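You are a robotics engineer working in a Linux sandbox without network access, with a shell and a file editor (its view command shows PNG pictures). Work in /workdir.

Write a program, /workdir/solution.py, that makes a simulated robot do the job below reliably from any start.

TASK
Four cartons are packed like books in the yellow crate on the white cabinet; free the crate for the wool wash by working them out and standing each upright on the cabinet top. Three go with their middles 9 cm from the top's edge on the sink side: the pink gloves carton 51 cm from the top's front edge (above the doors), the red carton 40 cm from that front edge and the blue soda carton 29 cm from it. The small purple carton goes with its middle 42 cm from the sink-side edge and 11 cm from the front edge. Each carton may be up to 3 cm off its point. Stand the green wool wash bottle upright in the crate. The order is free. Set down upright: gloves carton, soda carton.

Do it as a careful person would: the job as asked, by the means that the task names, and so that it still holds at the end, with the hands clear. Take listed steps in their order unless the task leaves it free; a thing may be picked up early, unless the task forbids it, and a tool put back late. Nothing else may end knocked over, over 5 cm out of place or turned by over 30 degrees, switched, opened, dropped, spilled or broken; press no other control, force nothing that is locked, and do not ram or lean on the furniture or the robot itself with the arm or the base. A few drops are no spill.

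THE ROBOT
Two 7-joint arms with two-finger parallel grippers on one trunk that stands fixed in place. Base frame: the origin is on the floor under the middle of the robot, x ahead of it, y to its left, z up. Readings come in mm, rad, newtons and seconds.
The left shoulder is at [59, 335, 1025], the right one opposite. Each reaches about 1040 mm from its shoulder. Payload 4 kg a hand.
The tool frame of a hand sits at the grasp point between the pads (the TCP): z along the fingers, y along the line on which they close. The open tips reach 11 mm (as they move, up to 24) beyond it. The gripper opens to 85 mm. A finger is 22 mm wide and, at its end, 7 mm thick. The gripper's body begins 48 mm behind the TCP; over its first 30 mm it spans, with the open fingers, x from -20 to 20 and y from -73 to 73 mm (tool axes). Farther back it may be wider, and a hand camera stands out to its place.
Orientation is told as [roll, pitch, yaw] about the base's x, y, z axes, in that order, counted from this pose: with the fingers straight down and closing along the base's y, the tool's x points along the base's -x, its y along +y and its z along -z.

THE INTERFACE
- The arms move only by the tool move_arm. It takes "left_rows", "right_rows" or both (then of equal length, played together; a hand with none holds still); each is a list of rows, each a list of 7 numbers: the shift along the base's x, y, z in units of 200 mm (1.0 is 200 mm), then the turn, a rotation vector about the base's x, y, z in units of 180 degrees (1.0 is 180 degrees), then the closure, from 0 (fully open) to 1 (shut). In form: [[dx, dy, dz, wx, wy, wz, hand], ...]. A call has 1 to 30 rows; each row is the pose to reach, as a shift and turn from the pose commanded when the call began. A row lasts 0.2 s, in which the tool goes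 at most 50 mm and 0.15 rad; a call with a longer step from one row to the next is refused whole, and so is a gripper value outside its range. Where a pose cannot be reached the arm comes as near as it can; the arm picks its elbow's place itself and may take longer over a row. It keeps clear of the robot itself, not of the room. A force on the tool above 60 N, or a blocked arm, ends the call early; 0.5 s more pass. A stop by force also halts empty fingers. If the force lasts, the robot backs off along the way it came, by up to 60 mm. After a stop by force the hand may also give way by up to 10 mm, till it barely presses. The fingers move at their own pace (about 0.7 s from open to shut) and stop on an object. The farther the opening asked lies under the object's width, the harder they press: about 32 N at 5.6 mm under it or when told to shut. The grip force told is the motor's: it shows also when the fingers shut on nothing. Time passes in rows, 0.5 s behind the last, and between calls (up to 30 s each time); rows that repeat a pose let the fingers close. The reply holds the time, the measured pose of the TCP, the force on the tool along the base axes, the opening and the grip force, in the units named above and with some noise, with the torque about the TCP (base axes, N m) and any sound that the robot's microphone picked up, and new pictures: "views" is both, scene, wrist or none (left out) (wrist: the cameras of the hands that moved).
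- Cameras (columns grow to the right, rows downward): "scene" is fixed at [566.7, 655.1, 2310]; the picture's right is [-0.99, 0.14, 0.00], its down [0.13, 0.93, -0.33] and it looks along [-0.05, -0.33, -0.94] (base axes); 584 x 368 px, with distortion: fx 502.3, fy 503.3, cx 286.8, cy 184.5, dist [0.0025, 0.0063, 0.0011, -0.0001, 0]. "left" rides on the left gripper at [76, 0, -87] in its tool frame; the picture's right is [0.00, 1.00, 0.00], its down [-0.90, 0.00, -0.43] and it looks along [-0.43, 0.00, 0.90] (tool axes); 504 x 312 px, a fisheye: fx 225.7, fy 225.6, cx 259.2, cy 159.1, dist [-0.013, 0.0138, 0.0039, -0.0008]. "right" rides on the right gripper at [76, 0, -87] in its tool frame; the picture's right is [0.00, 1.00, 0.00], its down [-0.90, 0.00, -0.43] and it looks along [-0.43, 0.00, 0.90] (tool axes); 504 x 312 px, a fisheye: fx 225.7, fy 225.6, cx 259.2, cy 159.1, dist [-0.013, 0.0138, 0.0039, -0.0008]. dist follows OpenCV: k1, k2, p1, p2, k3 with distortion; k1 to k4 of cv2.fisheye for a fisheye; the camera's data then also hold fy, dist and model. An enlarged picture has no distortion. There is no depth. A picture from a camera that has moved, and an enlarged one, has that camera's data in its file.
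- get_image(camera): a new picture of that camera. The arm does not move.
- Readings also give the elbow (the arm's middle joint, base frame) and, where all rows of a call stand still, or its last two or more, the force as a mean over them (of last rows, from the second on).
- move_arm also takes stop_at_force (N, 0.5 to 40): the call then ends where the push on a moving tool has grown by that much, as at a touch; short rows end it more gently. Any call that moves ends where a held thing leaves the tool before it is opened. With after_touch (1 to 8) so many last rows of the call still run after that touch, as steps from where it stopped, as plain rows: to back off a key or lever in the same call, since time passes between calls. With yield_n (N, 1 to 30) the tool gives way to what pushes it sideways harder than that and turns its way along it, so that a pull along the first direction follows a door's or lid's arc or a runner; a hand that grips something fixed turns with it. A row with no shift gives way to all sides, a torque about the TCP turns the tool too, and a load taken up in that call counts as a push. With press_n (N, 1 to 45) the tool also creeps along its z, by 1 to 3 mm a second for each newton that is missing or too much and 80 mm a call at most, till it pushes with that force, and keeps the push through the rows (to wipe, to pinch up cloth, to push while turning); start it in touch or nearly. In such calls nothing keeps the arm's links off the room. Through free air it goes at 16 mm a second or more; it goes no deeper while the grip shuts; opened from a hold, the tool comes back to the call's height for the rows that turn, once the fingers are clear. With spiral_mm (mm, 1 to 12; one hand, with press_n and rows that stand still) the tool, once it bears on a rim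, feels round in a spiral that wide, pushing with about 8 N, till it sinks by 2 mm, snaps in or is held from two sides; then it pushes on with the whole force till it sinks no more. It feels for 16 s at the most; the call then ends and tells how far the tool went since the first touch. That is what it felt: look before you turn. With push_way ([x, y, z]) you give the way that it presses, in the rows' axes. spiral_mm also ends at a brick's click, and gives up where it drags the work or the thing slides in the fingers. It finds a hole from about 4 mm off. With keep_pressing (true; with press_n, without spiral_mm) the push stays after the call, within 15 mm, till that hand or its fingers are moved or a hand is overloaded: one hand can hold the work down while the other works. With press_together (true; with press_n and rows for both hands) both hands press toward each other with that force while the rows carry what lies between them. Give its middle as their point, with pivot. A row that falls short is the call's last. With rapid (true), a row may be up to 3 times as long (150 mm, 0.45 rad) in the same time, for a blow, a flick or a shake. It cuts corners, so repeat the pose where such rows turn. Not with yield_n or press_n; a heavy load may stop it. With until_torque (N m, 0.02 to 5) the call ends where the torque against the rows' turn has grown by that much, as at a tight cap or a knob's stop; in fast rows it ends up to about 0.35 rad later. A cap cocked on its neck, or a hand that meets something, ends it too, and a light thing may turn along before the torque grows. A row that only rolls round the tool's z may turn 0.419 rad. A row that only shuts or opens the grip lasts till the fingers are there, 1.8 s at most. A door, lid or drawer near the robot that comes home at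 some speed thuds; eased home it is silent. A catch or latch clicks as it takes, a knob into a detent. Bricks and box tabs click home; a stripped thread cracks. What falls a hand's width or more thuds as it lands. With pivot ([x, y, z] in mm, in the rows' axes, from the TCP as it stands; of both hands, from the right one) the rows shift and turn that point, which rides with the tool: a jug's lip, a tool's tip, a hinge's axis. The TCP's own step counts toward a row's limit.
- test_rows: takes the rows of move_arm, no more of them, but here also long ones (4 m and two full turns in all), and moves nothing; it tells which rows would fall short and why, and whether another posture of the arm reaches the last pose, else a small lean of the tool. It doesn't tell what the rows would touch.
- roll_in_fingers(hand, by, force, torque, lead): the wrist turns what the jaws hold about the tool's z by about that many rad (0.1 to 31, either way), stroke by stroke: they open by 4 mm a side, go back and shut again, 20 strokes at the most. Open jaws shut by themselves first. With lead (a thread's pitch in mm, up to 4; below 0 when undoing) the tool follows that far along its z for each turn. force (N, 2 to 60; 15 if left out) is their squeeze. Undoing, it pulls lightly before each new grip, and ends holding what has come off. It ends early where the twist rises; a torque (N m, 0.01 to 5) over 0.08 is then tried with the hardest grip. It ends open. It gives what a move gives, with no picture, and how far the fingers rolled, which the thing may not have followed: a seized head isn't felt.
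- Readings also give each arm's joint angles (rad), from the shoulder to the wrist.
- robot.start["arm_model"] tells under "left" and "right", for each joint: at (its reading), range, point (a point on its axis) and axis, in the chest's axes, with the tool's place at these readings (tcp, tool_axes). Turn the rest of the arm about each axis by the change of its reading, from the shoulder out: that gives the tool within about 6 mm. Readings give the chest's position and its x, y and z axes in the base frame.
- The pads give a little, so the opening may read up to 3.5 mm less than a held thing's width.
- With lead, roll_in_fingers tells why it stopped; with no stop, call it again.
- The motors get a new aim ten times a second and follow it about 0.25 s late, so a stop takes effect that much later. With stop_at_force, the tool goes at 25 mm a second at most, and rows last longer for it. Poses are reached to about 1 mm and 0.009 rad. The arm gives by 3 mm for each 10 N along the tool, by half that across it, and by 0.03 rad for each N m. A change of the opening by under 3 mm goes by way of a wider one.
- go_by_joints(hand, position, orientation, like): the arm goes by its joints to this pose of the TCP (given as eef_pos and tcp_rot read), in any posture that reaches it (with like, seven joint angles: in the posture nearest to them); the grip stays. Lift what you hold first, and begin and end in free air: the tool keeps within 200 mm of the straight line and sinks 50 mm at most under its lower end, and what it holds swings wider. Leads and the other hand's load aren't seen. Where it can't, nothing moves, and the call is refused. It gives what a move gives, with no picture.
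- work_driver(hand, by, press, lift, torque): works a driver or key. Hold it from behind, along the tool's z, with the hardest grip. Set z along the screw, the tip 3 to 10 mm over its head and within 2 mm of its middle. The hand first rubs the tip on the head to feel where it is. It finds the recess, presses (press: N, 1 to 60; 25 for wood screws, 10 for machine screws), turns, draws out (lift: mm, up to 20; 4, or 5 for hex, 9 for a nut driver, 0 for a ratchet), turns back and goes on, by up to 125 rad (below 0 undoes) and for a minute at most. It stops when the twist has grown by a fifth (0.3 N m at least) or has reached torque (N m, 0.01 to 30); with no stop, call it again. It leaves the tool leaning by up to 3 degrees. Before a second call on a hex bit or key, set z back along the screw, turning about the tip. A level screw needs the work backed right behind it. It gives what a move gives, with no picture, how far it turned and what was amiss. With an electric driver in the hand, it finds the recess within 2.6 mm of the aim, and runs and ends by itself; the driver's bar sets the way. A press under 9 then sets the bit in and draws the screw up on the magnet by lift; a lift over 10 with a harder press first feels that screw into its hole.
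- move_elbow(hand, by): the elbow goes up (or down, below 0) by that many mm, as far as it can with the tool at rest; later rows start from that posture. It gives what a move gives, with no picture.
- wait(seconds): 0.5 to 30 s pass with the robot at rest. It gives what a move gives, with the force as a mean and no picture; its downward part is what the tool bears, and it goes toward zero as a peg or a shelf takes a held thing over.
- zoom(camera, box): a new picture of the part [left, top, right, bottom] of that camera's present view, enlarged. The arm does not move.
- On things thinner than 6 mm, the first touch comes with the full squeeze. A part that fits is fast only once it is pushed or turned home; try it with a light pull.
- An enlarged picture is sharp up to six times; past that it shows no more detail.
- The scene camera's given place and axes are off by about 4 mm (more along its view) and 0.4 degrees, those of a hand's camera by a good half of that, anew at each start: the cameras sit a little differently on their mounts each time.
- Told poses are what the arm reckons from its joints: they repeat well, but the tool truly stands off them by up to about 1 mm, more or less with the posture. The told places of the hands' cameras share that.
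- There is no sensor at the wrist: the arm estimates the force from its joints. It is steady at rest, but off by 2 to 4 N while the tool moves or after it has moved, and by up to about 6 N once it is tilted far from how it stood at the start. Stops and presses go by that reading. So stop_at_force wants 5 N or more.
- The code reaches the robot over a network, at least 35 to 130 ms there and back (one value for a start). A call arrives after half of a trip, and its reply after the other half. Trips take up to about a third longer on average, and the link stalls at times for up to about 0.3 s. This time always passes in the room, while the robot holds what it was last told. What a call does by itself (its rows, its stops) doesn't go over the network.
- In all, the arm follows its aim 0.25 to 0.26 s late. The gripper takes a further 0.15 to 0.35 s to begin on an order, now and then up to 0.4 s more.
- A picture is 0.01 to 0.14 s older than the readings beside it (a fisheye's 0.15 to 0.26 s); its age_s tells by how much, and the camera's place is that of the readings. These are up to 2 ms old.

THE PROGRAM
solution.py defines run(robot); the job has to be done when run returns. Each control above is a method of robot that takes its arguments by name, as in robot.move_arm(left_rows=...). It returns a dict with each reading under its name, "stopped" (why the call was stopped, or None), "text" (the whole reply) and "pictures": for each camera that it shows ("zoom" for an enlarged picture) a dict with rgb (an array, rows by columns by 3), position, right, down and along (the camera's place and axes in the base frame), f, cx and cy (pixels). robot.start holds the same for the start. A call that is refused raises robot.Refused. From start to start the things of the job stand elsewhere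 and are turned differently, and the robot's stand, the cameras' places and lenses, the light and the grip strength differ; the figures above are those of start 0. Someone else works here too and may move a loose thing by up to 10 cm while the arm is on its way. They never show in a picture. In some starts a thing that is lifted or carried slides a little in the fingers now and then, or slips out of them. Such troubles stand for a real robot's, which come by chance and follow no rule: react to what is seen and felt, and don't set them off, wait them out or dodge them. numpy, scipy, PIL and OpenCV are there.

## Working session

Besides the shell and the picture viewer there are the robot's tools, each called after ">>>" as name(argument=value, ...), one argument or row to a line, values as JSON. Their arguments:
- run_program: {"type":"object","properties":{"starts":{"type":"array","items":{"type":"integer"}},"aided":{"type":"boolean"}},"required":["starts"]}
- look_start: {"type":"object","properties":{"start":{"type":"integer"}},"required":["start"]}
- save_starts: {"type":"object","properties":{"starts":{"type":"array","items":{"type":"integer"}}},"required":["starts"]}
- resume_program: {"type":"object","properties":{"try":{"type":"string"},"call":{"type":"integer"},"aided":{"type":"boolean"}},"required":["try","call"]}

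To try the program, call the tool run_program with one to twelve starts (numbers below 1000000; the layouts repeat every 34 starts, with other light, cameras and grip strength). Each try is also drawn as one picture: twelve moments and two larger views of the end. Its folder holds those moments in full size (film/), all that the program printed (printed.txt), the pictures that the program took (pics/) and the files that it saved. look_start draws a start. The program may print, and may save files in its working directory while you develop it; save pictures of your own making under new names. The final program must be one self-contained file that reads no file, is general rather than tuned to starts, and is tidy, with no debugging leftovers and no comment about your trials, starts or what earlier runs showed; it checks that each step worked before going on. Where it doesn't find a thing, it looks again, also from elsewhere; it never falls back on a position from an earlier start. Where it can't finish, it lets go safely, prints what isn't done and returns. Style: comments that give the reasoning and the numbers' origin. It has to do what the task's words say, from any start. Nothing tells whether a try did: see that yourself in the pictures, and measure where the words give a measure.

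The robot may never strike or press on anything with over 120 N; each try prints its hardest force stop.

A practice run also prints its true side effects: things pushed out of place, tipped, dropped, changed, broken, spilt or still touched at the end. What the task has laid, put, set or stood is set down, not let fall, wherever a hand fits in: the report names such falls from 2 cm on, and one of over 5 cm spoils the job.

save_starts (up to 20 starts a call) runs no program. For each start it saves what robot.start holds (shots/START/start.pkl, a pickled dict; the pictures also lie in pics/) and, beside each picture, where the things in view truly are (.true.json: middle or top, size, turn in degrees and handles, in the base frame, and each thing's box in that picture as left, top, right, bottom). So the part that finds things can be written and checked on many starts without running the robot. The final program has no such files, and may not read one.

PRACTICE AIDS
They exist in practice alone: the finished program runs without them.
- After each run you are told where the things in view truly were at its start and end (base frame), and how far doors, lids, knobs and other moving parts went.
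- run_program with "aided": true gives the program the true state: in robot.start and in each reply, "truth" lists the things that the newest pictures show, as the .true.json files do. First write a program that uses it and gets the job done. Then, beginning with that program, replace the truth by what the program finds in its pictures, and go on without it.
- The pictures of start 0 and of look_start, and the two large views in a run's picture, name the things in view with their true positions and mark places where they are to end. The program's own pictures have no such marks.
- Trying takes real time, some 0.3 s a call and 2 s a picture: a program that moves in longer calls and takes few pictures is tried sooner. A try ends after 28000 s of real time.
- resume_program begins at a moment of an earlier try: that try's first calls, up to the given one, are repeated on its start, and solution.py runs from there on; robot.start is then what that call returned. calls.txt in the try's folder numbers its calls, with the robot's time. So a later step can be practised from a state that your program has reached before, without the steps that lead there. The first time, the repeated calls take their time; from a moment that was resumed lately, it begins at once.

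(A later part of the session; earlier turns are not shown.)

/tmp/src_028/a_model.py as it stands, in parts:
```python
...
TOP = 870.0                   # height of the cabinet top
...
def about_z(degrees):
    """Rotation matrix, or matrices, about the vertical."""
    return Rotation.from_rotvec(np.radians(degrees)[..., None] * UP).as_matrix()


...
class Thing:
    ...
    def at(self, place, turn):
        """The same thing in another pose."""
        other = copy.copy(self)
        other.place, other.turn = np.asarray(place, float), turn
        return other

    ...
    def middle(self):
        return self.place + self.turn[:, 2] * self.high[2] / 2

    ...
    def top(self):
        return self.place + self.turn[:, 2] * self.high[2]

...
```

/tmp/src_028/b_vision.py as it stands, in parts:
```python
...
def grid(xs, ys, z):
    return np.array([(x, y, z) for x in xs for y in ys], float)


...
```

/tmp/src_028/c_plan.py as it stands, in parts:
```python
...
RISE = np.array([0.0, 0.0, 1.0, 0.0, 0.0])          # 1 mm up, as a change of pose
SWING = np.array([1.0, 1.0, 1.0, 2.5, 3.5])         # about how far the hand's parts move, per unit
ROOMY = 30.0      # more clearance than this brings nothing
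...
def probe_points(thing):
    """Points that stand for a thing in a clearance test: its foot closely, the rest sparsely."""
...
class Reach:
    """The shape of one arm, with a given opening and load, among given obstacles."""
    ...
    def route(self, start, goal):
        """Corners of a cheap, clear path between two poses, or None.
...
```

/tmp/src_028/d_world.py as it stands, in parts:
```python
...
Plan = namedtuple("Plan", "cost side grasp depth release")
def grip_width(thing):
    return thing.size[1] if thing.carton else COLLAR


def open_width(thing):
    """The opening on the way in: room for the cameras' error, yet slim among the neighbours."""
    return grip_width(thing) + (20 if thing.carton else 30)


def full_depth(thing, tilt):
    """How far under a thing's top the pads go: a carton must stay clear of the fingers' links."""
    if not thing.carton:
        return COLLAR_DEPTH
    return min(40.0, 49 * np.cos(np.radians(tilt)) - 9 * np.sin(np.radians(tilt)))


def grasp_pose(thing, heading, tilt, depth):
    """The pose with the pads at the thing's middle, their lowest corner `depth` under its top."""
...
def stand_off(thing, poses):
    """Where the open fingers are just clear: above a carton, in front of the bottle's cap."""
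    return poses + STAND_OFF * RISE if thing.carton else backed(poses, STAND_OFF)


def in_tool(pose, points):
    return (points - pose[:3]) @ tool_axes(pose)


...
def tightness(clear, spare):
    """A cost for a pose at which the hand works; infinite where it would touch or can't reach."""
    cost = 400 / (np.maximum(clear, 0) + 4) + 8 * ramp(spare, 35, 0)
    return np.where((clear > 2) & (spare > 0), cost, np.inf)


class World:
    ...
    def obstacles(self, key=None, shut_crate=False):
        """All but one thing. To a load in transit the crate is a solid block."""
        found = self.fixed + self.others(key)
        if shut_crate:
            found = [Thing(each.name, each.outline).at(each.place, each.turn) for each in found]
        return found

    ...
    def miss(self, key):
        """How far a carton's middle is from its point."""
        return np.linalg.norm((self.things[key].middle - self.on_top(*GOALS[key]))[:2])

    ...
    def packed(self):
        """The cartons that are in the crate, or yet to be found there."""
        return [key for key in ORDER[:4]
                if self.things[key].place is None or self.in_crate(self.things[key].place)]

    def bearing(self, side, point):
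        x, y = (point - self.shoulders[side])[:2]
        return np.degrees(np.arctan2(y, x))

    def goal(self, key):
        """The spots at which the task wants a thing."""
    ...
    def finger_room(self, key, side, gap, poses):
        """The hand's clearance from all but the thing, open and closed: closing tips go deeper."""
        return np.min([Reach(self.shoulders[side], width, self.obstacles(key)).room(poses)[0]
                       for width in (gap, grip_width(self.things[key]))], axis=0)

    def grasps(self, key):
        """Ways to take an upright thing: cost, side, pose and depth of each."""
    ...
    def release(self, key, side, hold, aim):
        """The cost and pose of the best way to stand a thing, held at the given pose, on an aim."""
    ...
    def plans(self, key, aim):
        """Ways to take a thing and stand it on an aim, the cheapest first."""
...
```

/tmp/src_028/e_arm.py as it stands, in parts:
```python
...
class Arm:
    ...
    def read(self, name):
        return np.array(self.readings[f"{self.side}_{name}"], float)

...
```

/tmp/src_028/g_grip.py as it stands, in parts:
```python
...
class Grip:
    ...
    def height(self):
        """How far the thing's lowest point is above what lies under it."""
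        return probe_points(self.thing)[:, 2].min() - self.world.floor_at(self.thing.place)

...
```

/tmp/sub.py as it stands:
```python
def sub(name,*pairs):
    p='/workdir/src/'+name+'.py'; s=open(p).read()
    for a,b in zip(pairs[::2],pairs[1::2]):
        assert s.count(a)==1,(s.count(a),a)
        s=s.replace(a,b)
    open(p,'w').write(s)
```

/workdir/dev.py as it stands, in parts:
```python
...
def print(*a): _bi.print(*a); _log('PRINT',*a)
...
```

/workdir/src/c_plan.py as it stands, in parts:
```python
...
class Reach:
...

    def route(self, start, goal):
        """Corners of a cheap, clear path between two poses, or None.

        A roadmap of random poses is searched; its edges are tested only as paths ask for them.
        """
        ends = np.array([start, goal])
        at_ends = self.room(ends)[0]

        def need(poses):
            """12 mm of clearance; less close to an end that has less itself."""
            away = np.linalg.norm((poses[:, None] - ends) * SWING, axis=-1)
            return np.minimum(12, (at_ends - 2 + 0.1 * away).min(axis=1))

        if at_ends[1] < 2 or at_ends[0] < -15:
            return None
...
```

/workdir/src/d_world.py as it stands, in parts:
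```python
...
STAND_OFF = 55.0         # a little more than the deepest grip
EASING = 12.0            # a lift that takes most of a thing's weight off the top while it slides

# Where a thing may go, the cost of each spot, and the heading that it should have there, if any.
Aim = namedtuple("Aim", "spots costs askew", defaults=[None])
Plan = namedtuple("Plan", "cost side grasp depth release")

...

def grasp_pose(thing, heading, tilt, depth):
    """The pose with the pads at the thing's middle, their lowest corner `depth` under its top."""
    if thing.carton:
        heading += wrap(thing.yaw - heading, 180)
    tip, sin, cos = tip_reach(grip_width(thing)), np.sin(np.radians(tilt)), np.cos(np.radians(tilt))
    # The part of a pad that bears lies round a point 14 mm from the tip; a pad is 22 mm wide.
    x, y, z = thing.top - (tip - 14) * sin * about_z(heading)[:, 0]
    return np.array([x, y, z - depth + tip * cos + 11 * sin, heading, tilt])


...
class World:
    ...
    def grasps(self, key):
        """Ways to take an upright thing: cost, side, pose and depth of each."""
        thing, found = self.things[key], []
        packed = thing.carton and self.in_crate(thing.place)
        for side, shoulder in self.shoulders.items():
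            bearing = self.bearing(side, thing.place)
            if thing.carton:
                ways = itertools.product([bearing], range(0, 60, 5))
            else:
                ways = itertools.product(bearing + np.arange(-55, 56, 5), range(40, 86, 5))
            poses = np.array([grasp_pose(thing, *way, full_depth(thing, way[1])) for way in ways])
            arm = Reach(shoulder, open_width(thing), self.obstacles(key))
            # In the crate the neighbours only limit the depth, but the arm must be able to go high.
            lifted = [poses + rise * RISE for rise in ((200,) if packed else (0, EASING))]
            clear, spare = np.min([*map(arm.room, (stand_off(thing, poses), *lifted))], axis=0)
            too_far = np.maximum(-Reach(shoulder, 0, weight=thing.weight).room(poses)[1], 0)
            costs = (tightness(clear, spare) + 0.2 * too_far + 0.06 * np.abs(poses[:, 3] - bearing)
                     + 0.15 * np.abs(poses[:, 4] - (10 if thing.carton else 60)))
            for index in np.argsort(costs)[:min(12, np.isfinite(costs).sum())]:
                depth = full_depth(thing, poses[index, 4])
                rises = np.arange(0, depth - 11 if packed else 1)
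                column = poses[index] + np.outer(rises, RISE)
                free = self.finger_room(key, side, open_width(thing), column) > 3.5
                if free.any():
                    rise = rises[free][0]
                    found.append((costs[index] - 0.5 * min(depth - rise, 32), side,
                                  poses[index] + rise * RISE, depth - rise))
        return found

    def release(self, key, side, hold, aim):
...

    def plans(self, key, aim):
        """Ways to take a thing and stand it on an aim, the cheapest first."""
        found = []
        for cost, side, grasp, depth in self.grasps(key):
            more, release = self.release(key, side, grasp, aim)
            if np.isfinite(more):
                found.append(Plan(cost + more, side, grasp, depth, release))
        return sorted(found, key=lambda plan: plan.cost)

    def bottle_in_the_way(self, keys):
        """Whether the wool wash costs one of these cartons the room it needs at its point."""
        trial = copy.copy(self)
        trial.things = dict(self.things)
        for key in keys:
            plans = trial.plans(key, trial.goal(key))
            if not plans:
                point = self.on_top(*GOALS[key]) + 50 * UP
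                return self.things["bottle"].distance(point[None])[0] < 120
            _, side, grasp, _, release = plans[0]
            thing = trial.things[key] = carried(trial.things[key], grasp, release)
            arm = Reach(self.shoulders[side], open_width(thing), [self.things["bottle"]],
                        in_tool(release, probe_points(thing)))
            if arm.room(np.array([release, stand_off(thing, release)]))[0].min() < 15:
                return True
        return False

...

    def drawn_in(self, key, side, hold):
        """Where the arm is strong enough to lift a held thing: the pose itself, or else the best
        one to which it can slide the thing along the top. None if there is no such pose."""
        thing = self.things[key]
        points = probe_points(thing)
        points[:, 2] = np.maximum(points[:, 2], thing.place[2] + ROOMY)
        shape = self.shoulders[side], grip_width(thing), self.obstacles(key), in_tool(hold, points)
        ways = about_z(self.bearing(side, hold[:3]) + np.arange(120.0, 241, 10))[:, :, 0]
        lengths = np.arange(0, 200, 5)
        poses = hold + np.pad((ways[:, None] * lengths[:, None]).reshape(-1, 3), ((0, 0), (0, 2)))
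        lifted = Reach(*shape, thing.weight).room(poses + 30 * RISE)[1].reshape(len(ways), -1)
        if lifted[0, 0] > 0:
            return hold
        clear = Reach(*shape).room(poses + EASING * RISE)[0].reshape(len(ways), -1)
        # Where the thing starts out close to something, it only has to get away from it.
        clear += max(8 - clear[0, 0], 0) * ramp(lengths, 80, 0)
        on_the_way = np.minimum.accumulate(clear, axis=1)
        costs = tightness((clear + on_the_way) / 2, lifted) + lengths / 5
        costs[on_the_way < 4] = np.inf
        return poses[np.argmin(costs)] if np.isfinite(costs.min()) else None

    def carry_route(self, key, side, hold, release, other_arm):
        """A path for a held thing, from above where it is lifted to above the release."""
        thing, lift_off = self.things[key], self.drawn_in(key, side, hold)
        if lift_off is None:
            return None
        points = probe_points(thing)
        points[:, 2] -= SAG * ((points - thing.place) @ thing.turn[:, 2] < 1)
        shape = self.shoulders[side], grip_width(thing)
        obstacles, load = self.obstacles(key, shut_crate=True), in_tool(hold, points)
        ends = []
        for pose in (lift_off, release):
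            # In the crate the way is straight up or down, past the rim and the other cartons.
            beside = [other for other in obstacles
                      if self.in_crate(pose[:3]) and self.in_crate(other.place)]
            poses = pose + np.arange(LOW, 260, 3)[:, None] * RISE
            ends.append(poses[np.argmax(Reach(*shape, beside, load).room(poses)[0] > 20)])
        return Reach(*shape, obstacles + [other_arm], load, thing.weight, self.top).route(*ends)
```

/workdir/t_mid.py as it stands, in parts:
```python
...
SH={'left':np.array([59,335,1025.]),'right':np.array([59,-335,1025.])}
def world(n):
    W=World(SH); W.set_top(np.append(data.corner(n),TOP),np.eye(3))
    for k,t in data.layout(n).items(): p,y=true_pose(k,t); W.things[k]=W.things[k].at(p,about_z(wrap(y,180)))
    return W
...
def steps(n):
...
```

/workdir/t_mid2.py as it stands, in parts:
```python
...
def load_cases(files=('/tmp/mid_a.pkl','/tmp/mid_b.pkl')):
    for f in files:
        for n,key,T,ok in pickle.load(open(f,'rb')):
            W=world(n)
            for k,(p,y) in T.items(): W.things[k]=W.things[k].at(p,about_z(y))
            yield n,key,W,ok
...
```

View /workdir/v/mid.png

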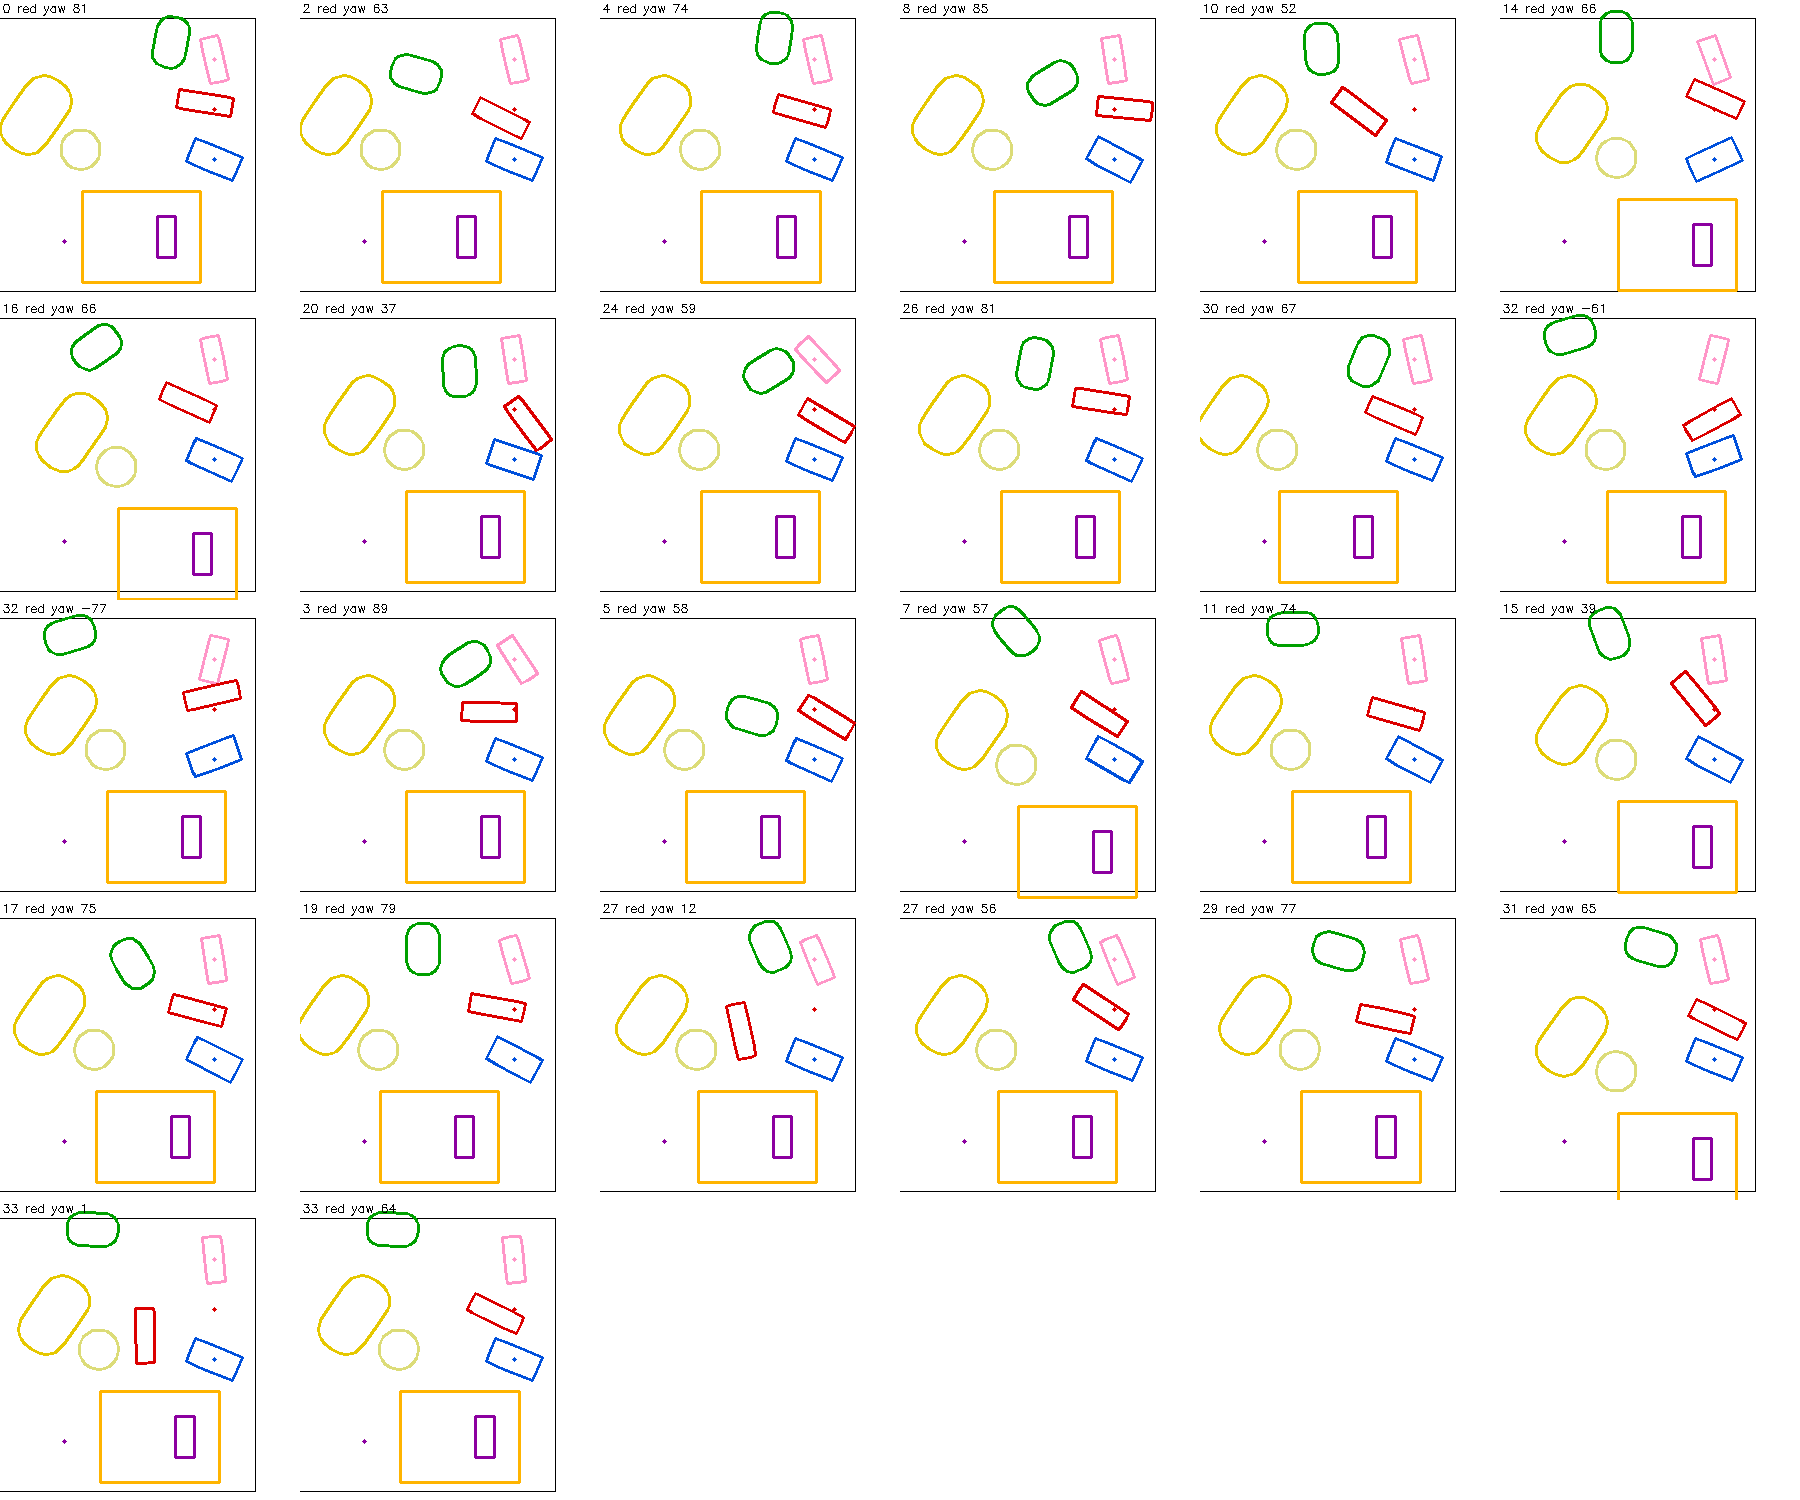

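```bash
cd /workdir; cat > t_mid3.py <<'EOF'
import sys; sys.argv=sys.argv[:1]
from t_mid2 import *
def real287():
    W=world(15)
    for V,key,aim,p,r in steps(15):
        if key=='red': break
    V.things['red']=V.things['red'].at([722,-85,TOP],about_z(10.)); return 287,'red',V,False
def deepest(W,key,gap,off=0):
    """deepest free grip over sides and tilts"""
    t=W.things[key]; b=(-1,)
    for side in SH:
        for tilt in range(0,60,5):
            d=full_depth(t,tilt); g=grasp_pose(t,W.bearing(side,t.place),tilt,d); g[:3]+=off*t.turn[:,0]
            rises=np.arange(d+15,-1,-1.); f=np.logical_and.accumulate(W.finger_room(key,side,gap,g+np.outer(rises,RISE))>3.5)
            if f.any(): b=max(b,(round(d-rises[f][-1]),side[0],tilt))
    return b
if __name__=='__main__':
  for n,key,W,ok in [real287()]+list(load_cases()):
    if not ok:
        t=W.things[key]
        print(n,(t.place-W.top.place)[:2].round(),round(t.yaw),'miss',round(W.miss(key)),len(W.grasps(key)),'| 60:',deepest(W,key,60),'50:',deepest(W,key,50),'off',deepest(W,key,60,-25),deepest(W,key,60,25))
EOF
python t_mid3.py
```

```text
287 [352. 215.] 10 miss 134 0 | 60: (-1,) 50: (-1,) off (-1,) (-1,)
0 [414. 110.] 81 miss 24 0 | 60: (-1,) 50: (4, 'r', 30) off (25, 'r', 50) (5, 'r', 30)
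2 [381. 119.] 63 miss 35 0 | 60: (1, 'r', 10) 50: (15, 'r', 15) off (-1,) (40, 'r', 20)
4 [397. 117.] 74 miss 27 0 | 60: (34, 'r', 25) 50: (37, 'r', 20) off (38, 'r', 25) (37, 'r', 20)
8 [402.  67.] 85 miss 23 0 | 60: (-1,) 50: (-1,) off (-1,) (-1,)
10 [396. 211.] 52 miss 122 0 | 60: (28, 'r', 40) 50: (28, 'r', 40) off (35, 'r', 35) (29, 'r', 45)
14 [423.  87.] 66 miss 23 0 | 60: (-1,) 50: (-1,) off (40, 'r', 25) (-1,)
16 [416. 147.] 66 miss 60 0 | 60: (6, 'r', 35) 50: (16, 'r', 35) off (31, 'r', 30) (35, 'r', 35)
20 [370.  60.] 37 miss 43 0 | 60: (26, 'r', 10) 50: (35, 'r', 10) off (11, 'r', 5) (40, 'r', 20)
24 [376.  63.] 59 miss 36 0 | 60: (25, 'r', 5) 50: (35, 'r', 10) off (20, 'r', 10) (37, 'r', 10)
26 [418. 119.] 81 miss 34 0 | 60: (-1,) 50: (-1,) off (-1,) (-1,)
30 [388. 134.] 67 miss 46 0 | 60: (22, 'r', 15) 50: (22, 'r', 15) off (-1,) (40, 'r', 25)
32 [377.  95.] -61 miss 23 0 | 60: (16, 'l', 15) 50: (16, 'l', 15) off (-1,) (17, 'l', 15)
32 [431.  94.] -77 miss 32 0 | 60: (-1,) 50: (-1,) off (-1,) (-1,)
3 [394. 144.] 89 miss 55 0 | 60: (18, 'r', 30) 50: (30, 'r', 35) off (40, 'r', 25) (34, 'r', 30)
5 [383.  62.] 58 miss 33 0 | 60: (38, 'r', 20) 50: (40, 'r', 25) off (36, 'r', 15) (40, 'r', 25)
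7 [390. 123.] 57 miss 34 0 | 60: (16, 'r', 25) 50: (16, 'r', 25) off (-1,) (38, 'r', 30)
11 [391. 129.] 74 miss 40 0 | 60: (13, 'r', 30) 50: (13, 'r', 30) off (14, 'r', 30) (28, 'r', 35)
15 [425. 131.] 39 miss 48 0 | 60: (-1,) 50: (40, 'r', 25) off (40, 'r', 25) (-1,)
17 [398. 127.] 75 miss 37 0 | 60: (20, 'r', 15) 50: (26, 'r', 15) off (25, 'r', 45) (40, 'r', 20)
19 [405. 128.] 79 miss 39 0 | 60: (10, 'r', 25) 50: (19, 'r', 25) off (38, 'r', 30) (38, 'r', 30)
27 [353. 250.] 12 miss 167 0 | 60: (-1,) 50: (21, 'r', 55) off (40, 'r', 25) (-1,)
27 [405. 119.] 56 miss 29 0 | 60: (39, 'r', 20) 50: (40, 'r', 20) off (27, 'r', 10) (27, 'r', 20)
29 [379. 153.] 77 miss 66 0 | 60: (39, 'r', 15) 50: (40, 'r', 15) off (-1,) (40, 'r', 25)
31 [378.  83.] 65 miss 23 0 | 60: (19, 'r', 15) 50: (23, 'r', 15) off (18, 'r', 15) (20, 'r', 15)
33 [343. 242.] 1 miss 162 0 | 60: (-1,) 50: (-1,) off (29, 'r', 45) (40, 'r', 10)
33 [391. 131.] 64 miss 42 0 | 60: (39, 'r', 10) 50: (39, 'r', 10) off (16, 'r', 10) (40, 'r', 25)
```

```bash
cd /workdir; cat src/e_arm.py src/f_eyes.py; cat /tmp/sub.py; cat build.sh; ls exp
```

```text
# ------------------------------------------------------------------ the arms

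ZERO_AXES = np.diag([-1.0, 1.0, -1.0])     # the tool's axes where tcp_rot reads zero
FULL_GAP = 85.0
# Strides in mm a row. The turn per row is a fifth of that in degrees: 7 at most, of 8.6 allowed.
TRAVEL, CARRY, CAREFUL, FEELING = 35.0, 24.0, 12.0, 4.0


def strides(pose, corners, stride, slow_below):
    """The rows' poses on a way through corners: at half stride round each, and carefully below
    a given height."""
    poses = []
    for corner in corners:
        start, change, done = pose, corner - pose, 0.0
        length = max(np.linalg.norm(change[:3]), 5 * np.linalg.norm(change[3:]))
        while done < length and np.abs(change).max() > 1:
            step = stride / 2 if done == 0 or done > length - stride else stride
            done = min(done + (min(step, CAREFUL) if pose[2] < slow_below else step), length)
            pose = start + change * done / length
            poses.append(pose)
    return np.array(poses)


class Arm:
    """One arm: its readings, and its moves along poses."""

    def __init__(self, robot, readings, side):
        self.robot, self.readings, self.side = robot, readings, side
        self.model = robot.start["arm_model"][side]
        self.shoulder = np.add(readings["chest position"], self.model["point"][1])
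        self.asked = FULL_GAP      # the opening that every row repeats

    def read(self, name):
        return np.array(self.readings[f"{self.side}_{name}"], float)

    @property
    def axes(self):
        return Rotation.from_euler("xyz", self.read("tcp_rot")).as_matrix() @ ZERO_AXES

    @property
    def pose(self):
        axes = self.axes
        angles = np.arctan2([axes[0, 1], axes[2, 0]], [-axes[1, 1], -axes[2, 2]])
        return np.append(self.read("eef_pos"), np.degrees(angles))

    def body(self):
        """The hand and both links, as something that is in the way."""
        hand = hand_balls(FULL_GAP)
        middles, elbow = self.read("eef_pos") + hand[:, :3] @ self.axes.T, self.read("elbow")
        links = [np.linspace(middles[-1], elbow, 6), np.linspace(elbow, self.shoulder, 8)]
        return Balls(np.vstack([middles, *links]), np.append(hand[:, 3], [55] * 14))

    def own(self, pose):
        """A pose that is given for the left arm, mirrored if this is the right one."""
        return np.array(pose, float) * (1 if self.side == "left" else [1, -1, 1, -1, 1])

    def is_at(self, pose):
        return np.linalg.norm((self.pose - pose) * SWING) < 15

    def rows(self, shifts, turns):
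        """The argument for move_arm, from shifts in mm and rotation vectors in rad."""
        closure = np.full(len(shifts), 1 - self.asked / FULL_GAP)
        rows = np.column_stack([shifts / 200, turns / np.pi, closure])
        return {f"{self.side}_rows": rows.tolist()}

    def rows_to(self, poses):
        return self.rows(poses[:, :3] - self.read("eef_pos"),
                         Rotation.from_matrix(tool_axes(poses) @ self.axes.T).as_rotvec())

    def play(self, rows, **options):
        """One call of move_arm. Returns why it was stopped, or None."""
        try:
            self.readings.update(self.robot.move_arm(**rows, **options))
        except self.robot.Refused as refusal:
            raise Stuck(f"a move was refused: {refusal}") from refusal
        return self.readings["stopped"]

    def can_follow(self, corners):
        """Whether the arm's joints allow the whole path, starting from where it is."""
        reply = self.robot.test_rows(**self.rows_to(np.array(corners[:30])))
        return "would fall short" not in reply["text"]

    def follow(self, corners, stride, slow_below=0.0, **options):
        """Goes through the poses. Returns why it was stopped, or None."""
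        poses = strides(self.pose, corners, stride, slow_below)
        for first in range(0, len(poses), 30):
            part = poses[first:first + 30]
            stopped = self.play(self.rows_to(part), **options)
            if stopped:
                return stopped
            lag = part[-1:, :3] - self.read("eef_pos")
            if "stop_at_force" in options and np.linalg.norm(lag) > 5:
                # The stretched arm is so soft that it can be held up before the force has grown.
                return self.play(self.rows(-lag, 0 * lag)) or "the tool was held up"
            if not self.is_at(part[-1]):
                raise Stuck(f"the {self.side} arm did not get to where it was sent")
        return None

    def go(self, corners, stride=TRAVEL):
        """A move through free air, on which no stop is expected."""
        stopped = self.follow(corners, stride)
        if stopped:
            raise Stuck(stopped)

    def set_gap(self, gap):
        self.asked = gap
        self.play(self.rows(np.zeros((1, 3)), np.zeros((1, 3))))

    def holds(self, thing):
        """Empty fingers go on to the opening asked, and there the motor's force falls away."""
        return (self.read("finger_gap") > grip_width(thing) - 3.5
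                and self.read("gripper_force") > 2.5)

    def unfold(self):
        """From the start, with the fingers down: up, and the camera round to the far side."""
        still, shares = np.zeros((12, 3)), np.linspace(0, 1, 13)[1:, None]
        # 1220 mm is above all that stands near the front edge.
        rise = max(1220 - self.read("eef_pos")[2], 0)
        # The half turn goes the way that brings the last joint back toward its middle.
        roll = -np.pi * np.sign(self.model["axis"][6][2] * self.read("joint angles")[6])
        stopped = (self.play(self.rows(shares[1::2] * rise * UP, still[1::2]))
                   or self.play(self.rows(still, shares * roll * UP)))
        if stopped:
            raise Stuck(stopped)

    def swing_to(self, pose, posture):
        """Goes by the joints, for high poses only. Unlike rows, this ends in a known posture."""
        orientation = Rotation.from_matrix(tool_axes(pose) @ ZERO_AXES).as_euler("xyz")
        try:
            self.readings.update(self.robot.go_by_joints(
                hand=self.side, position=pose[:3].tolist(), orientation=orientation.tolist(),
                like=posture))
        except self.robot.Refused:
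            self.go([pose])
        if not self.is_at(pose):
            raise Stuck(f"the {self.side} arm did not get to where it was sent")


# ------------------------------------------------- keeping the model up to date

class Unsure(Stuck):
    """Trouble that may come from a wrong model of the room, and so calls for a new look round."""


def convincing(evidence, thing):
    """Whether enough of a fitted thing shows its colour, and little of it plain background."""
    support = evidence.support(thing)
    return support.shown > 0.2 and support.denied < 0.35


class Eyes:
    """Takes pictures and enters what they show into the world."""

    def __init__(self, robot, arms, world):
        self.robot, self.arms, self.world, self.things = robot, arms, world, world.things

    def look(self, *cameras):
        views = [View(self.robot.get_image(camera=name)["pictures"][name]) for name in cameras]
        for name, view in zip(cameras, views):
            view.hide([arm.body() for arm in self.arms if arm.side != name] + self.world.overhead())
        return views

    def search(self, key, views, spots):
        """Looks for a thing standing on any of the spots. Returns whether it was found."""
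        thing, others = self.things[key], self.world.others(key)
        evidence = Evidence(thing, views, others)
        turns = about_z(np.arange(0.0, 360 if thing.carton else 180, 30))
        fit = evidence.search(spots + thing.high[2] / 2 * UP, turns, others)
        found = convincing(evidence, fit)
        if found:
            self.things[key] = fit
        return found

    def find_room(self, views):
        """Finds the big things, then the top round the crate, then the wool wash on the top."""
        self.things.update(catalogue())
        within_reach = grid(np.arange(300, 1000, 30), np.arange(-450, 800, 30), TOP)
        # In glare the jug looks as pale as the ammonia, so each is sought with the other known.
        for key in ("jug", "ammonia", "jug", "crate"):
            if not self.search(key, views, within_reach):
                return False
        corner, turn, edges_shown = find_top(views, self.things["crate"])
        if edges_shown < 0.6:
            return False
        self.world.set_top(corner, turn)
        for view in views:
            view.hide(self.world.overhead())
        return self.search("bottle", views, self.world.all_spots())

    def find_packed(self, keys, views):
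        """Finds these cartons in the crate. Returns whether all were; if not, nothing changes."""
        crate, before = self.things["crate"], dict(self.things)
        inside = crate.place + grid(range(-60, 61, 15), range(-110, 111, 10), FLOOR) @ crate.turn.T
        self.things.update({key: catalogue()[key] for key in keys})
        found = all(self.search(key, views, inside) for key in keys)
        if not found:
            self.things.update(before)
        return found

    def locate(self, key, views):
        """Measures a thing from close by. If it isn't there, it is sought within 15 cm."""
        for attempt in range(2):
            thing = self.things[key]
            evidence = Evidence(thing, views, self.world.others(key), unhidden=thing.carton)
            fit = evidence.refine(thing, 6, 6, step=4, rounds=22).thing
            if convincing(evidence, fit):
                self.things[key] = fit
                return
            if attempt or not self.search(key, views, self.world.spots_round(thing.place, 150, 15)):
                raise Unsure(f"the {thing.name} is not seen standing near its last place")

    def gone(self, key, views):
        """Whether a thing's place shows more background than its white print can account for."""
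        thing = self.things[key]
        return Evidence(thing, views, self.world.others(key)).support(thing).denied > 0.65

    def fallen(self, key, views):
        """Whether a thing that was found standing fits better still as lying on any side."""
        if key in self.world.packed():     # too little of a carton shows there to tell
            return False
        thing = self.things[key]
        evidence = Evidence(thing, views, self.world.others(key))
        spots, fits = self.world.spots_round(thing.place, 150, 25), [thing]
        for angles in ([90, 0], [0, 90], [0, -90]):
            tipped = Rotation.from_euler("xy", angles, degrees=True).as_matrix()
            fits.append(evidence.search(spots + abs(tipped[2] @ thing.size) / 2 * UP,
                                        about_z(np.arange(0, 360, 30)) @ tipped))
        scores = [evidence.agreement(fit.place[None], fit.turn[None], 6) for fit in fits]
        return np.argmax(scores) > 0

    def notice_moves(self, views, busy=None):
        """Follows the free-standing things that are clearly no longer where they were.

        White labels look like background too, so a new place must explain clearly more colour.
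        """
        packed = self.world.packed()
        for key in [key for key in self.things if key != busy and key not in packed]:
            thing = self.things[key]
            evidence = Evidence(thing, views, self.world.others(key))
            # Which end of a carton is the white one may not have shown yet.
            old = max((evidence.support(thing.at(thing.place, about_z(half) @ thing.turn))
                       for half in (0.0, 180.0)), key=lambda support: support.area)
            spots = thing.place + grid(range(-120, 121, 20), range(-120, 121, 20), 0)
            if old.denied < 0.2 or not self.search(key, views, spots):
                continue
            fit = self.things[key]
            shift = np.linalg.norm(fit.place - thing.place)
            if shift < 25 or evidence.support(fit).area < 1.25 * old.area:
                self.things[key] = thing
            elif key == "crate":     # the cartons in it have gone along
                turn = about_z(wrap(fit.yaw - thing.yaw, 180))
                for inner in packed:
                    carton = self.things[inner]
                    self.things[inner] = carton.at(fit.place + turn @ (carton.place - thing.place),
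                                                   turn @ carton.turn)


def sub(name,*pairs):
    p='/workdir/src/'+name+'.py'; s=open(p).read()
    for a,b in zip(pairs[::2],pairs[1::2]):
        assert s.count(a)==1,(s.count(a),a)
        s=s.replace(a,b)
    open(p,'w').write(s)
#!/bin/bash
# build.sh [dev]: concatenates src into solution.py
cd /workdir; cat src/*.py > solution.py; [ "$1" = dev ] && cat dev.py >> solution.py; python3 -m py_compile solution.py && wc -l solution.py; rm -rf __pycache__
base.py
drop.py
drop2.py
drop3.py
e1.py
e2.py
e3.py
e4.py
e5.py
e_bottle.py
mover.py
retreat.py
```

```bash
cd /workdir; cat dev.py; cat exp/mover.py; cat trouble.sh
```

```text
# ================= development wrapper (not part of the final program) =================
import pickle as _pk, time as _tm, traceback as _tb, builtins as _bi
_N={'pink':'gloves box','red':'colour catcher box','blue':'washing soda box','purple':'moth sachet box','bottle':'wool wash bottle','crate':'can crate','ammonia':'ammonia bottle','jug':'bleach jug'}
_K={v:k for k,v in _N.items()}; _f=open('log.txt','w'); _L=[]; _T={}; _S={'clock':0,'tag':[]}
np.set_printoptions(precision=1,suppress=True,linewidth=250)
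def _log(*a): _f.write('%5.1f '%_S['clock']+' '.join(str(x) for x in a)+'\n'); _f.flush()
def print(*a): _bi.print(*a); _log('PRINT',*a)
def _truth(r):
    for t in r.get('truth') or []:
        if t['name'] in _K and 'centre' in t: _T[_K[t['name']]]=dict(t,clock=r.get('clock',_S['clock']))
class _Proxy:
    def __init__(s,r): s._r=r; s.start=r.start; s.Refused=r.Refused; _truth(r.start); s.n=0
    def __getattr__(s,name):
        def call(**kw):
            r=getattr(s._r,name)(**kw); s.n+=1; _S['clock']=r.get('clock',_S['clock']); _truth(r); tag='/'.join(_S['tag'])
            _L.append((tag,dict(r)))
            if name=='test_rows':
                if 'fall short' in r['text']: _log('#%d'%s.n,tag,'TEST',r['text'][:200])
            elif name not in('get_image',):
                h=kw.get('hand') or ('left' if 'left_rows' in kw else 'right'); R=Rotation.from_euler('xyz',r[h+'_tcp_rot']).as_matrix()@ZERO_AXES
                _log('#%d'%s.n,tag,h[0],len(kw.get(h+'_rows',[])),np.round(r[h+'_eef_pos']).astype(int),'%d/%d'%tuple(np.degrees(np.arctan2([R[0,1],R[2,0]],[-R[1,1],-R[2,2]])).round()),'F',np.round(r[h+'_wrist_force']).astype(int),'g',r[h+'_finger_gap'],r[h+'_gripper_force'],'q',np.round(r[h+'_joint angles'],1),(r['stopped'] or '')[16:70],r.get('heard',''))
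            return r
        return call
def _err(job,k):
    th=job.things[k]; t=_T.get(k)
    if th.place is None: return k+' none'
    if t is None: return '%s at %s y%d'%(k,th.place.round(),th.yaw)
    yaw=t['yaw']+(90 if k=='crate' else 0); p=np.array(t['centre'],float)
    if k=='bottle' and t['tilt']<20: p+=5*about_z(yaw)[:,0]+[0,0,17.5]
    e=th.middle-p
    return '%s err %s y%d lean %d/%d%s'%(k,e if k in GOALS or k=='bottle' else e[:2],wrap(th.yaw-yaw,180) if k!='ammonia' else 0,th.lean,t['tilt'],' OLD' if _S['clock']-t['clock']>4 else '')
def _wrap(cls,name,after=None):
    fn=getattr(cls,name)
    def w(self,*a,**k):
        key=getattr(self,'key',None) or next((x for x in a if isinstance(x,str)),None); _S['tag'].append(name if name!='move' else key)
        try:
            r=fn(self,*a,**k)
            if after: after(self,key,r,a)
            return r
        except Stuck as e: _log('   STUCK in',name,e); raise
        finally: _S['tag'].pop()
    setattr(cls,name,w)
_conv=convincing
def convincing(e,t): _S['sup']='sup %.2f den %.2f'%e.support(t)[:2]; return _conv(e,t)
for _n in('move','approach','park','make_ready','grasp','loosen','let_go','look_into_crate','stand_back','find_again'): _wrap(Job,_n)
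for _n in('lift','set_down','put_anywhere'): _wrap(Grip,_n)
_nm=Eyes.notice_moves
def _notice(self,*a):
    b=dict(self.things); _nm(self,*a)
    for k in b:
        if self.things[k] is not b[k]: _log('   NOTICED',_err(self,k),'shift',(self.things[k].place-b[k].place).round())
Eyes.notice_moves=_notice
_wrap(Eyes,'notice_moves')
_wrap(Eyes,'search',lambda j,k,r,a:'notice_moves' in _S['tag'] or _log('   search','/'.join(_S['tag'][-3:-1]),r,_err(j,k),_S['sup']))
_wrap(Eyes,'locate',lambda j,k,r,a:_log('   locate',_err(j,k),_S['sup'],'miss %d'%j.world.miss(k) if k in GOALS else ''))
_wrap(Eyes,'fallen',lambda j,k,r,a:r and _log('   FALLEN',_err(j,k)))
_wrap(Eyes,'find_room',lambda j,k,r,a:_log('   top',j.world.top.place,'%.2f'%j.world.top.yaw))
_wrap(Job,'choose',lambda j,k,r,a:_log('   plan',r[0].side,'%.0f'%r[0].cost,r[0].grasp,'d%d'%r[0].depth,r[0].release))
_wrap(Grip,'slide',lambda g,k,r,a:_log('   slide %.1f'%r,_err(g.world,k)))
_run=run
def run(robot):
    try: _run(_Proxy(robot))
    except Exception: _log(_tb.format_exc()); _bi.print(_tb.format_exc()[-600:])
    _pk.dump(_L,open('log.pkl','wb'))

# shifts the BELIEF by 60..100 mm just before an approach: the same as the thing having been moved
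_ap=Job.approach; _M={}
def _approach(self,key,aim):
    W=self.world
    if not _M:
        _M['rng']=rng=np.random.default_rng(int(W.things['crate'].place[0]*1000)); _M['when']=rng.choice(['bottle','bottle','pink','blue','red','purple']); _M['n']=0
    rng=_M['rng']
    if key==_M['when'] and not _M['n']:
        k='bottle' if key=='bottle' else 'crate'; th=W.things[k]; inner=W.packed() if k=='crate' else []
        for _ in range(300):
            d=rng.uniform(70,100)*about_z(rng.uniform(0,360))[:,0]; R=about_z(rng.uniform(-10,10)); new=th.at(th.place+d,R@th.turn); pts=probe_points(new)
            loc=(pts-W.top.place)@W.top.turn
            if loc[:,0].min()<0 or loc[:,0].max()>600 or loc[:,1].min()<0: continue
            if min(o.distance(pts+[0,0,10]).min() for n,o in W.things.items() if n!=k and n not in inner)<3: continue
            W.things[k]=new
            for n in inner: c=W.things[n]; W.things[n]=c.at(new.place+R@(c.place-th.place),R@c.turn)
            print('belief of',k,'shifted by',d.round(),'before',key); _M['n']=1; break
    return _ap(self,key,aim)
Job.approach=_approach
#!/bin/bash
# trouble.sh run before: log lines leading up to each first STUCK
f=runs/$1/log.txt; for n in $(grep -n "PRINT Trouble" $f | cut -d: -f1); do m=$(head -$n $f | awk '/PRINT/{s=0} /STUCK/{if(!s){s=1;l=NR}} END{print l}'); m=$(head -$((n-1)) $f | awk '/PRINT/{s=0} /STUCK/{if(!s){s=1;l=NR}} END{print l}'); sed -n "$((m-${2:-5})),$((m+${3:-0}))p" $f | sed 's/ q \[[^]]*\]//; s/  */ /g' | cut -c1-150; echo --; done
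```

```bash
cd /workdir; cat > /tmp/p1.py <<'EOF'
exec(open('/tmp/sub.py').read())
sub('c_plan',
'''    def route(self, start, goal):
        """Corners of a cheap, clear path between two poses, or None.
''','''    def route(self, start, goal, level=False):
        """Corners of a cheap, clear path between two poses, or None. A level one keeps their height.
''',
'''            away = np.linalg.norm((poses[:, None] - ends) * SWING, axis=-1)
            return np.minimum(12, (at_ends - 2 + 0.1 * away).min(axis=1))
''','''            away = np.linalg.norm((poses[:, None] - ends) * SWING, axis=-1)
            barred = level & (np.abs(poses[:, 2] - goal[2]) > abs(start[2] - goal[2]) + 1)
            return np.where(barred, np.inf, np.minimum(12, (at_ends - 2 + 0.1 * away).min(axis=1)))
''')
sub('d_world',
'''EASING = 12.0            # a lift that takes most of a thing's weight off the top while it slides
''','''EASING = 12.0            # a lift that takes most of a thing's weight off the top while it slides
SKIM = 6.0               # a lift that just frees a carton's foot, and is no fall if the grip fails
''',
'"cost side grasp depth release"','"cost side grasp depth along release"',
'''def grasp_pose(thing, heading, tilt, depth):
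    """The pose with the pads at the thing's middle, their lowest corner `depth` under its top."""
''','''def grasp_pose(thing, heading, tilt, depth, along=0.0):
    """The pose with the pads `along` beyond a thing's middle and down to `depth` under its top."""
''',
'thing.top - (tip - 14) * sin * about_z(heading)[:, 0]','thing.top + (along - (tip - 14) * sin) * about_z(heading)[:, 0]',
'''        """Ways to take an upright thing: cost, side, pose and depth of each."""
''','''        """Ways to take an upright thing by its middle, each as a plan without its release."""
''',
'''                                  poses[index] + rise * RISE, depth - rise))
        return found
''','''                                  poses[index] + rise * RISE, depth - rise, 0.0))
        return found

    def end_grasps(self, key):
        """Ways to take a carton on the top nearer to an end, for when a taller thing stands too
        close to its middle. Lifted like this it would swing in the fingers, so it is only slid."""
        thing, found = self.things[key], []
        if not thing.carton or key in self.packed():
            return found
        ways = np.array([(tilt, share * full_depth(thing, tilt), sixths * thing.size[0] / 6)
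                         for tilt, share, sixths in grid(range(0, 50, 5), (0.5, 1), (-2, -1, 1, 2))])
        for side, shoulder in self.shoulders.items():
            bearing = self.bearing(side, thing.place)
            poses = np.array([grasp_pose(thing, bearing, *way) for way in ways])
            arm = Reach(shoulder, open_width(thing), self.obstacles(key))
            column = np.linspace(poses, stand_off(thing, poses), 4)
            costs = (tightness(*np.min([*map(arm.room, column)], axis=0))
                     - 0.5 * ways[:, 1] + 0.15 * np.abs(ways[:, 2]))
            found += [(costs[index], side, poses[index], *ways[index, 1:])
                      for index in np.flatnonzero(np.isfinite(costs))]
        return found
''',
'''    def plans(self, key, aim):
        """Ways to take a thing and stand it on an aim, the cheapest first."""
        found = []
        for cost, side, grasp, depth in self.grasps(key):
''','''    def plans(self, key, aim, by_end=False):
        """Ways to take a thing and stand it on an aim, the cheapest first."""
        found = []
        for cost, side, grasp, depth, along in (self.end_grasps if by_end else self.grasps)(key):
''',
'Plan(cost + more, side, grasp, depth, release)','Plan(cost + more, side, grasp, depth, along, release)',
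'_, side, grasp, _, release = plans[0]','_, side, grasp, *_, release = plans[0]',
'''    def carry_route(self, key, side, hold, release, other_arm):
''','''    def slide_route(self, key, side, hold, release, other_arm):
        """A path that skims the top, for a carton that is held by an end."""
        thing = self.things[key]
        arm = Reach(self.shoulders[side], grip_width(thing), self.obstacles(key) + [other_arm],
                    self.sliding_load(key, hold), ground=self.top)
        return arm.route(hold + SKIM * RISE, release + SKIM * RISE, level=True)

    def carry_route(self, key, side, hold, release, other_arm):
''',
'''    def drawn_in(self, key, side, hold):
''','''    def sliding_load(self, key, hold):
        """A held thing as points in tool axes, its foot raised so that the top is no obstacle."""
        thing = self.things[key]
        points = probe_points(thing)
        points[:, 2] = np.maximum(points[:, 2], thing.place[2] + ROOMY)
        return in_tool(hold, points)

    def drawn_in(self, key, side, hold):
''',
'''        thing = self.things[key]
        points = probe_points(thing)
        points[:, 2] = np.maximum(points[:, 2], thing.place[2] + ROOMY)
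        shape = self.shoulders[side], grip_width(thing), self.obstacles(key), in_tool(hold, points)
''','''        thing, load = self.things[key], self.sliding_load(key, hold)
        shape = self.shoulders[side], grip_width(thing), self.obstacles(key), load
''')
EOF
python /tmp/p1.py; grep -n "def grid" -A6 src/b_vision.py
cat > t_mid4.py <<'EOF'
import sys; sys.argv=sys.argv[:1]
from t_mid3 import *
for n,key,W,ok in [real287()]+list(load_cases()):
    if not ok:
        t=W.things[key]; t0=time.time(); g=W.end_grasps(key); P=W.plans(key,W.goal(key),True); r=None
        for i,p in enumerate(P[:12]):
            r=W.slide_route(key,p.side,p.grasp,p.release,NOARM)
            if r is not None: break
        print(n,(t.place-W.top.place)[:2].round(),round(t.yaw),'miss',round(W.miss(key)),'grasps',len(g),'plans',len(P),'' if r is None else '#%d %s tilt %d d%d along %d corners %d cost %d'%(i,p.side,p.grasp[4],p.depth,p.along,len(r),p.cost),'%.1fs'%(time.time()-t0))
EOF
python t_mid4.py
```

```text
219:def grid(xs, ys, z):
220-    return np.array([(x, y, z) for x in xs for y in ys], float)
221-
222-
223-def edge_map(view, points, axis, inward):
224-    """On a level grid of points: how much the picture brightens inward across an edge, and how much
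225-    it changes in any way. Each is 1 for a clear edge that has plain grey on its inner side."""Traceback (most recent call last):
  File "/workdir/t_mid4.py", line 5, in <module>
    t=W.things[key]; t0=time.time(); g=W.end_grasps(key); P=W.plans(key,W.goal(key),True); r=None
                                       ~~~~~~~~~~~~^^^^^
  File "sol", line 887, in end_grasps
  File "sol", line 439, in grid
ValueError: setting an array element with a sequence. The requested array has an inhomogeneous shape after 2 dimensions. The detected shape was (20, 3) + inhomogeneous part.
```

```bash
cd /workdir; cat > /tmp/p2.py <<'EOF'
exec(open('/tmp/sub.py').read())
sub('d_world',
'''        ways = np.array([(tilt, share * full_depth(thing, tilt), sixths * thing.size[0] / 6)
                         for tilt, share, sixths in grid(range(0, 50, 5), (0.5, 1), (-2, -1, 1, 2))])
''','''        ways = np.array([(tilt, share * full_depth(thing, tilt), sixths * thing.size[0] / 6)
                         for tilt in range(0, 50, 5) for share in (0.5, 0.75, 1)
                         for sixths in (-2, -1, 1, 2)])
''')
EOF
python /tmp/p2.py; python t_mid4.py
```

```text
287 [352. 215.] 10 miss 134 grasps 8 plans 8 #7 right tilt 30 d18 along 40 corners 6 cost 82 2.7s
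0 [414. 110.] 81 miss 24 grasps 15 plans 15 #0 right tilt 40 d31 along -40 corners 2 cost 34 0.6s
2 [381. 119.] 63 miss 35 grasps 25 plans 25 #0 right tilt 35 d17 along 40 corners 2 cost 51 1.0s
4 [397. 117.] 74 miss 27 grasps 62 plans 62 #0 right tilt 30 d18 along -40 corners 3 cost 38 1.8s
8 [402.  67.] 85 miss 23 grasps 0 plans 0  0.1s
10 [396. 211.] 52 miss 122 grasps 15 plans 15 #0 right tilt 40 d15 along -40 corners 4 cost 45 0.7s
14 [423.  87.] 66 miss 23 grasps 31 plans 31 #0 right tilt 25 d40 along -20 corners 3 cost 47 1.0s
16 [416. 147.] 66 miss 60 grasps 23 plans 23 #0 right tilt 45 d14 along -20 corners 2 cost 51 0.8s
20 [370.  60.] 37 miss 43 grasps 33 plans 31 #0 right tilt 30 d18 along 20 corners 2 cost 47 1.0s
24 [376.  63.] 59 miss 36 grasps 38 plans 35 #0 right tilt 25 d20 along 40 corners 2 cost 51 1.1s
26 [418. 119.] 81 miss 34 grasps 0 plans 0  0.1s
30 [388. 134.] 67 miss 46 grasps 32 plans 32 #0 right tilt 25 d20 along 20 corners 2 cost 40 1.0s
32 [377.  95.] -61 miss 23 grasps 1 plans 1 #0 left tilt 15 d20 along 40 corners 2 cost 128 0.2s
32 [431.  94.] -77 miss 32 grasps 12 plans 12 #0 left tilt 30 d37 along -40 corners 2 cost 43 0.5s
3 [394. 144.] 89 miss 55 grasps 30 plans 30 #0 right tilt 40 d15 along -20 corners 3 cost 45 1.1s
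5 [383.  62.] 58 miss 33 grasps 50 plans 50 #0 right tilt 30 d18 along 20 corners 3 cost 47 1.5s
7 [390. 123.] 57 miss 34 grasps 21 plans 21 #0 right tilt 30 d18 along 20 corners 2 cost 52 0.8s
11 [391. 129.] 74 miss 40 grasps 10 plans 10 #0 right tilt 45 d14 along 40 corners 2 cost 61 0.5s
15 [425. 131.] 39 miss 48 grasps 19 plans 19 #0 right tilt 35 d17 along -20 corners 2 cost 36 0.7s
17 [398. 127.] 75 miss 37 grasps 50 plans 50 #0 right tilt 35 d17 along -40 corners 3 cost 44 1.4s
19 [405. 128.] 79 miss 39 grasps 40 plans 40 #0 right tilt 40 d31 along -40 corners 2 cost 28 1.1s
27 [353. 250.] 12 miss 167 grasps 72 plans 56 #9 right tilt 45 d14 along -40 corners 8 cost 32 4.3s
27 [405. 119.] 56 miss 29 grasps 36 plans 36 #0 right tilt 20 d20 along -20 corners 3 cost 49 1.1s
29 [379. 153.] 77 miss 66 grasps 32 plans 32 #0 right tilt 30 d18 along 20 corners 4 cost 37 1.0s
31 [378.  83.] 65 miss 23 grasps 12 plans 12 #0 right tilt 20 d20 along 20 corners 2 cost 77 0.4s
33 [343. 242.] 1 miss 162 grasps 41 plans 24 #5 right tilt 45 d14 along -40 corners 8 cost 41 2.6s
33 [391. 131.] 64 miss 42 grasps 39 plans 39 #0 right tilt 30 d18 along 20 corners 3 cost 43 1.2s
```

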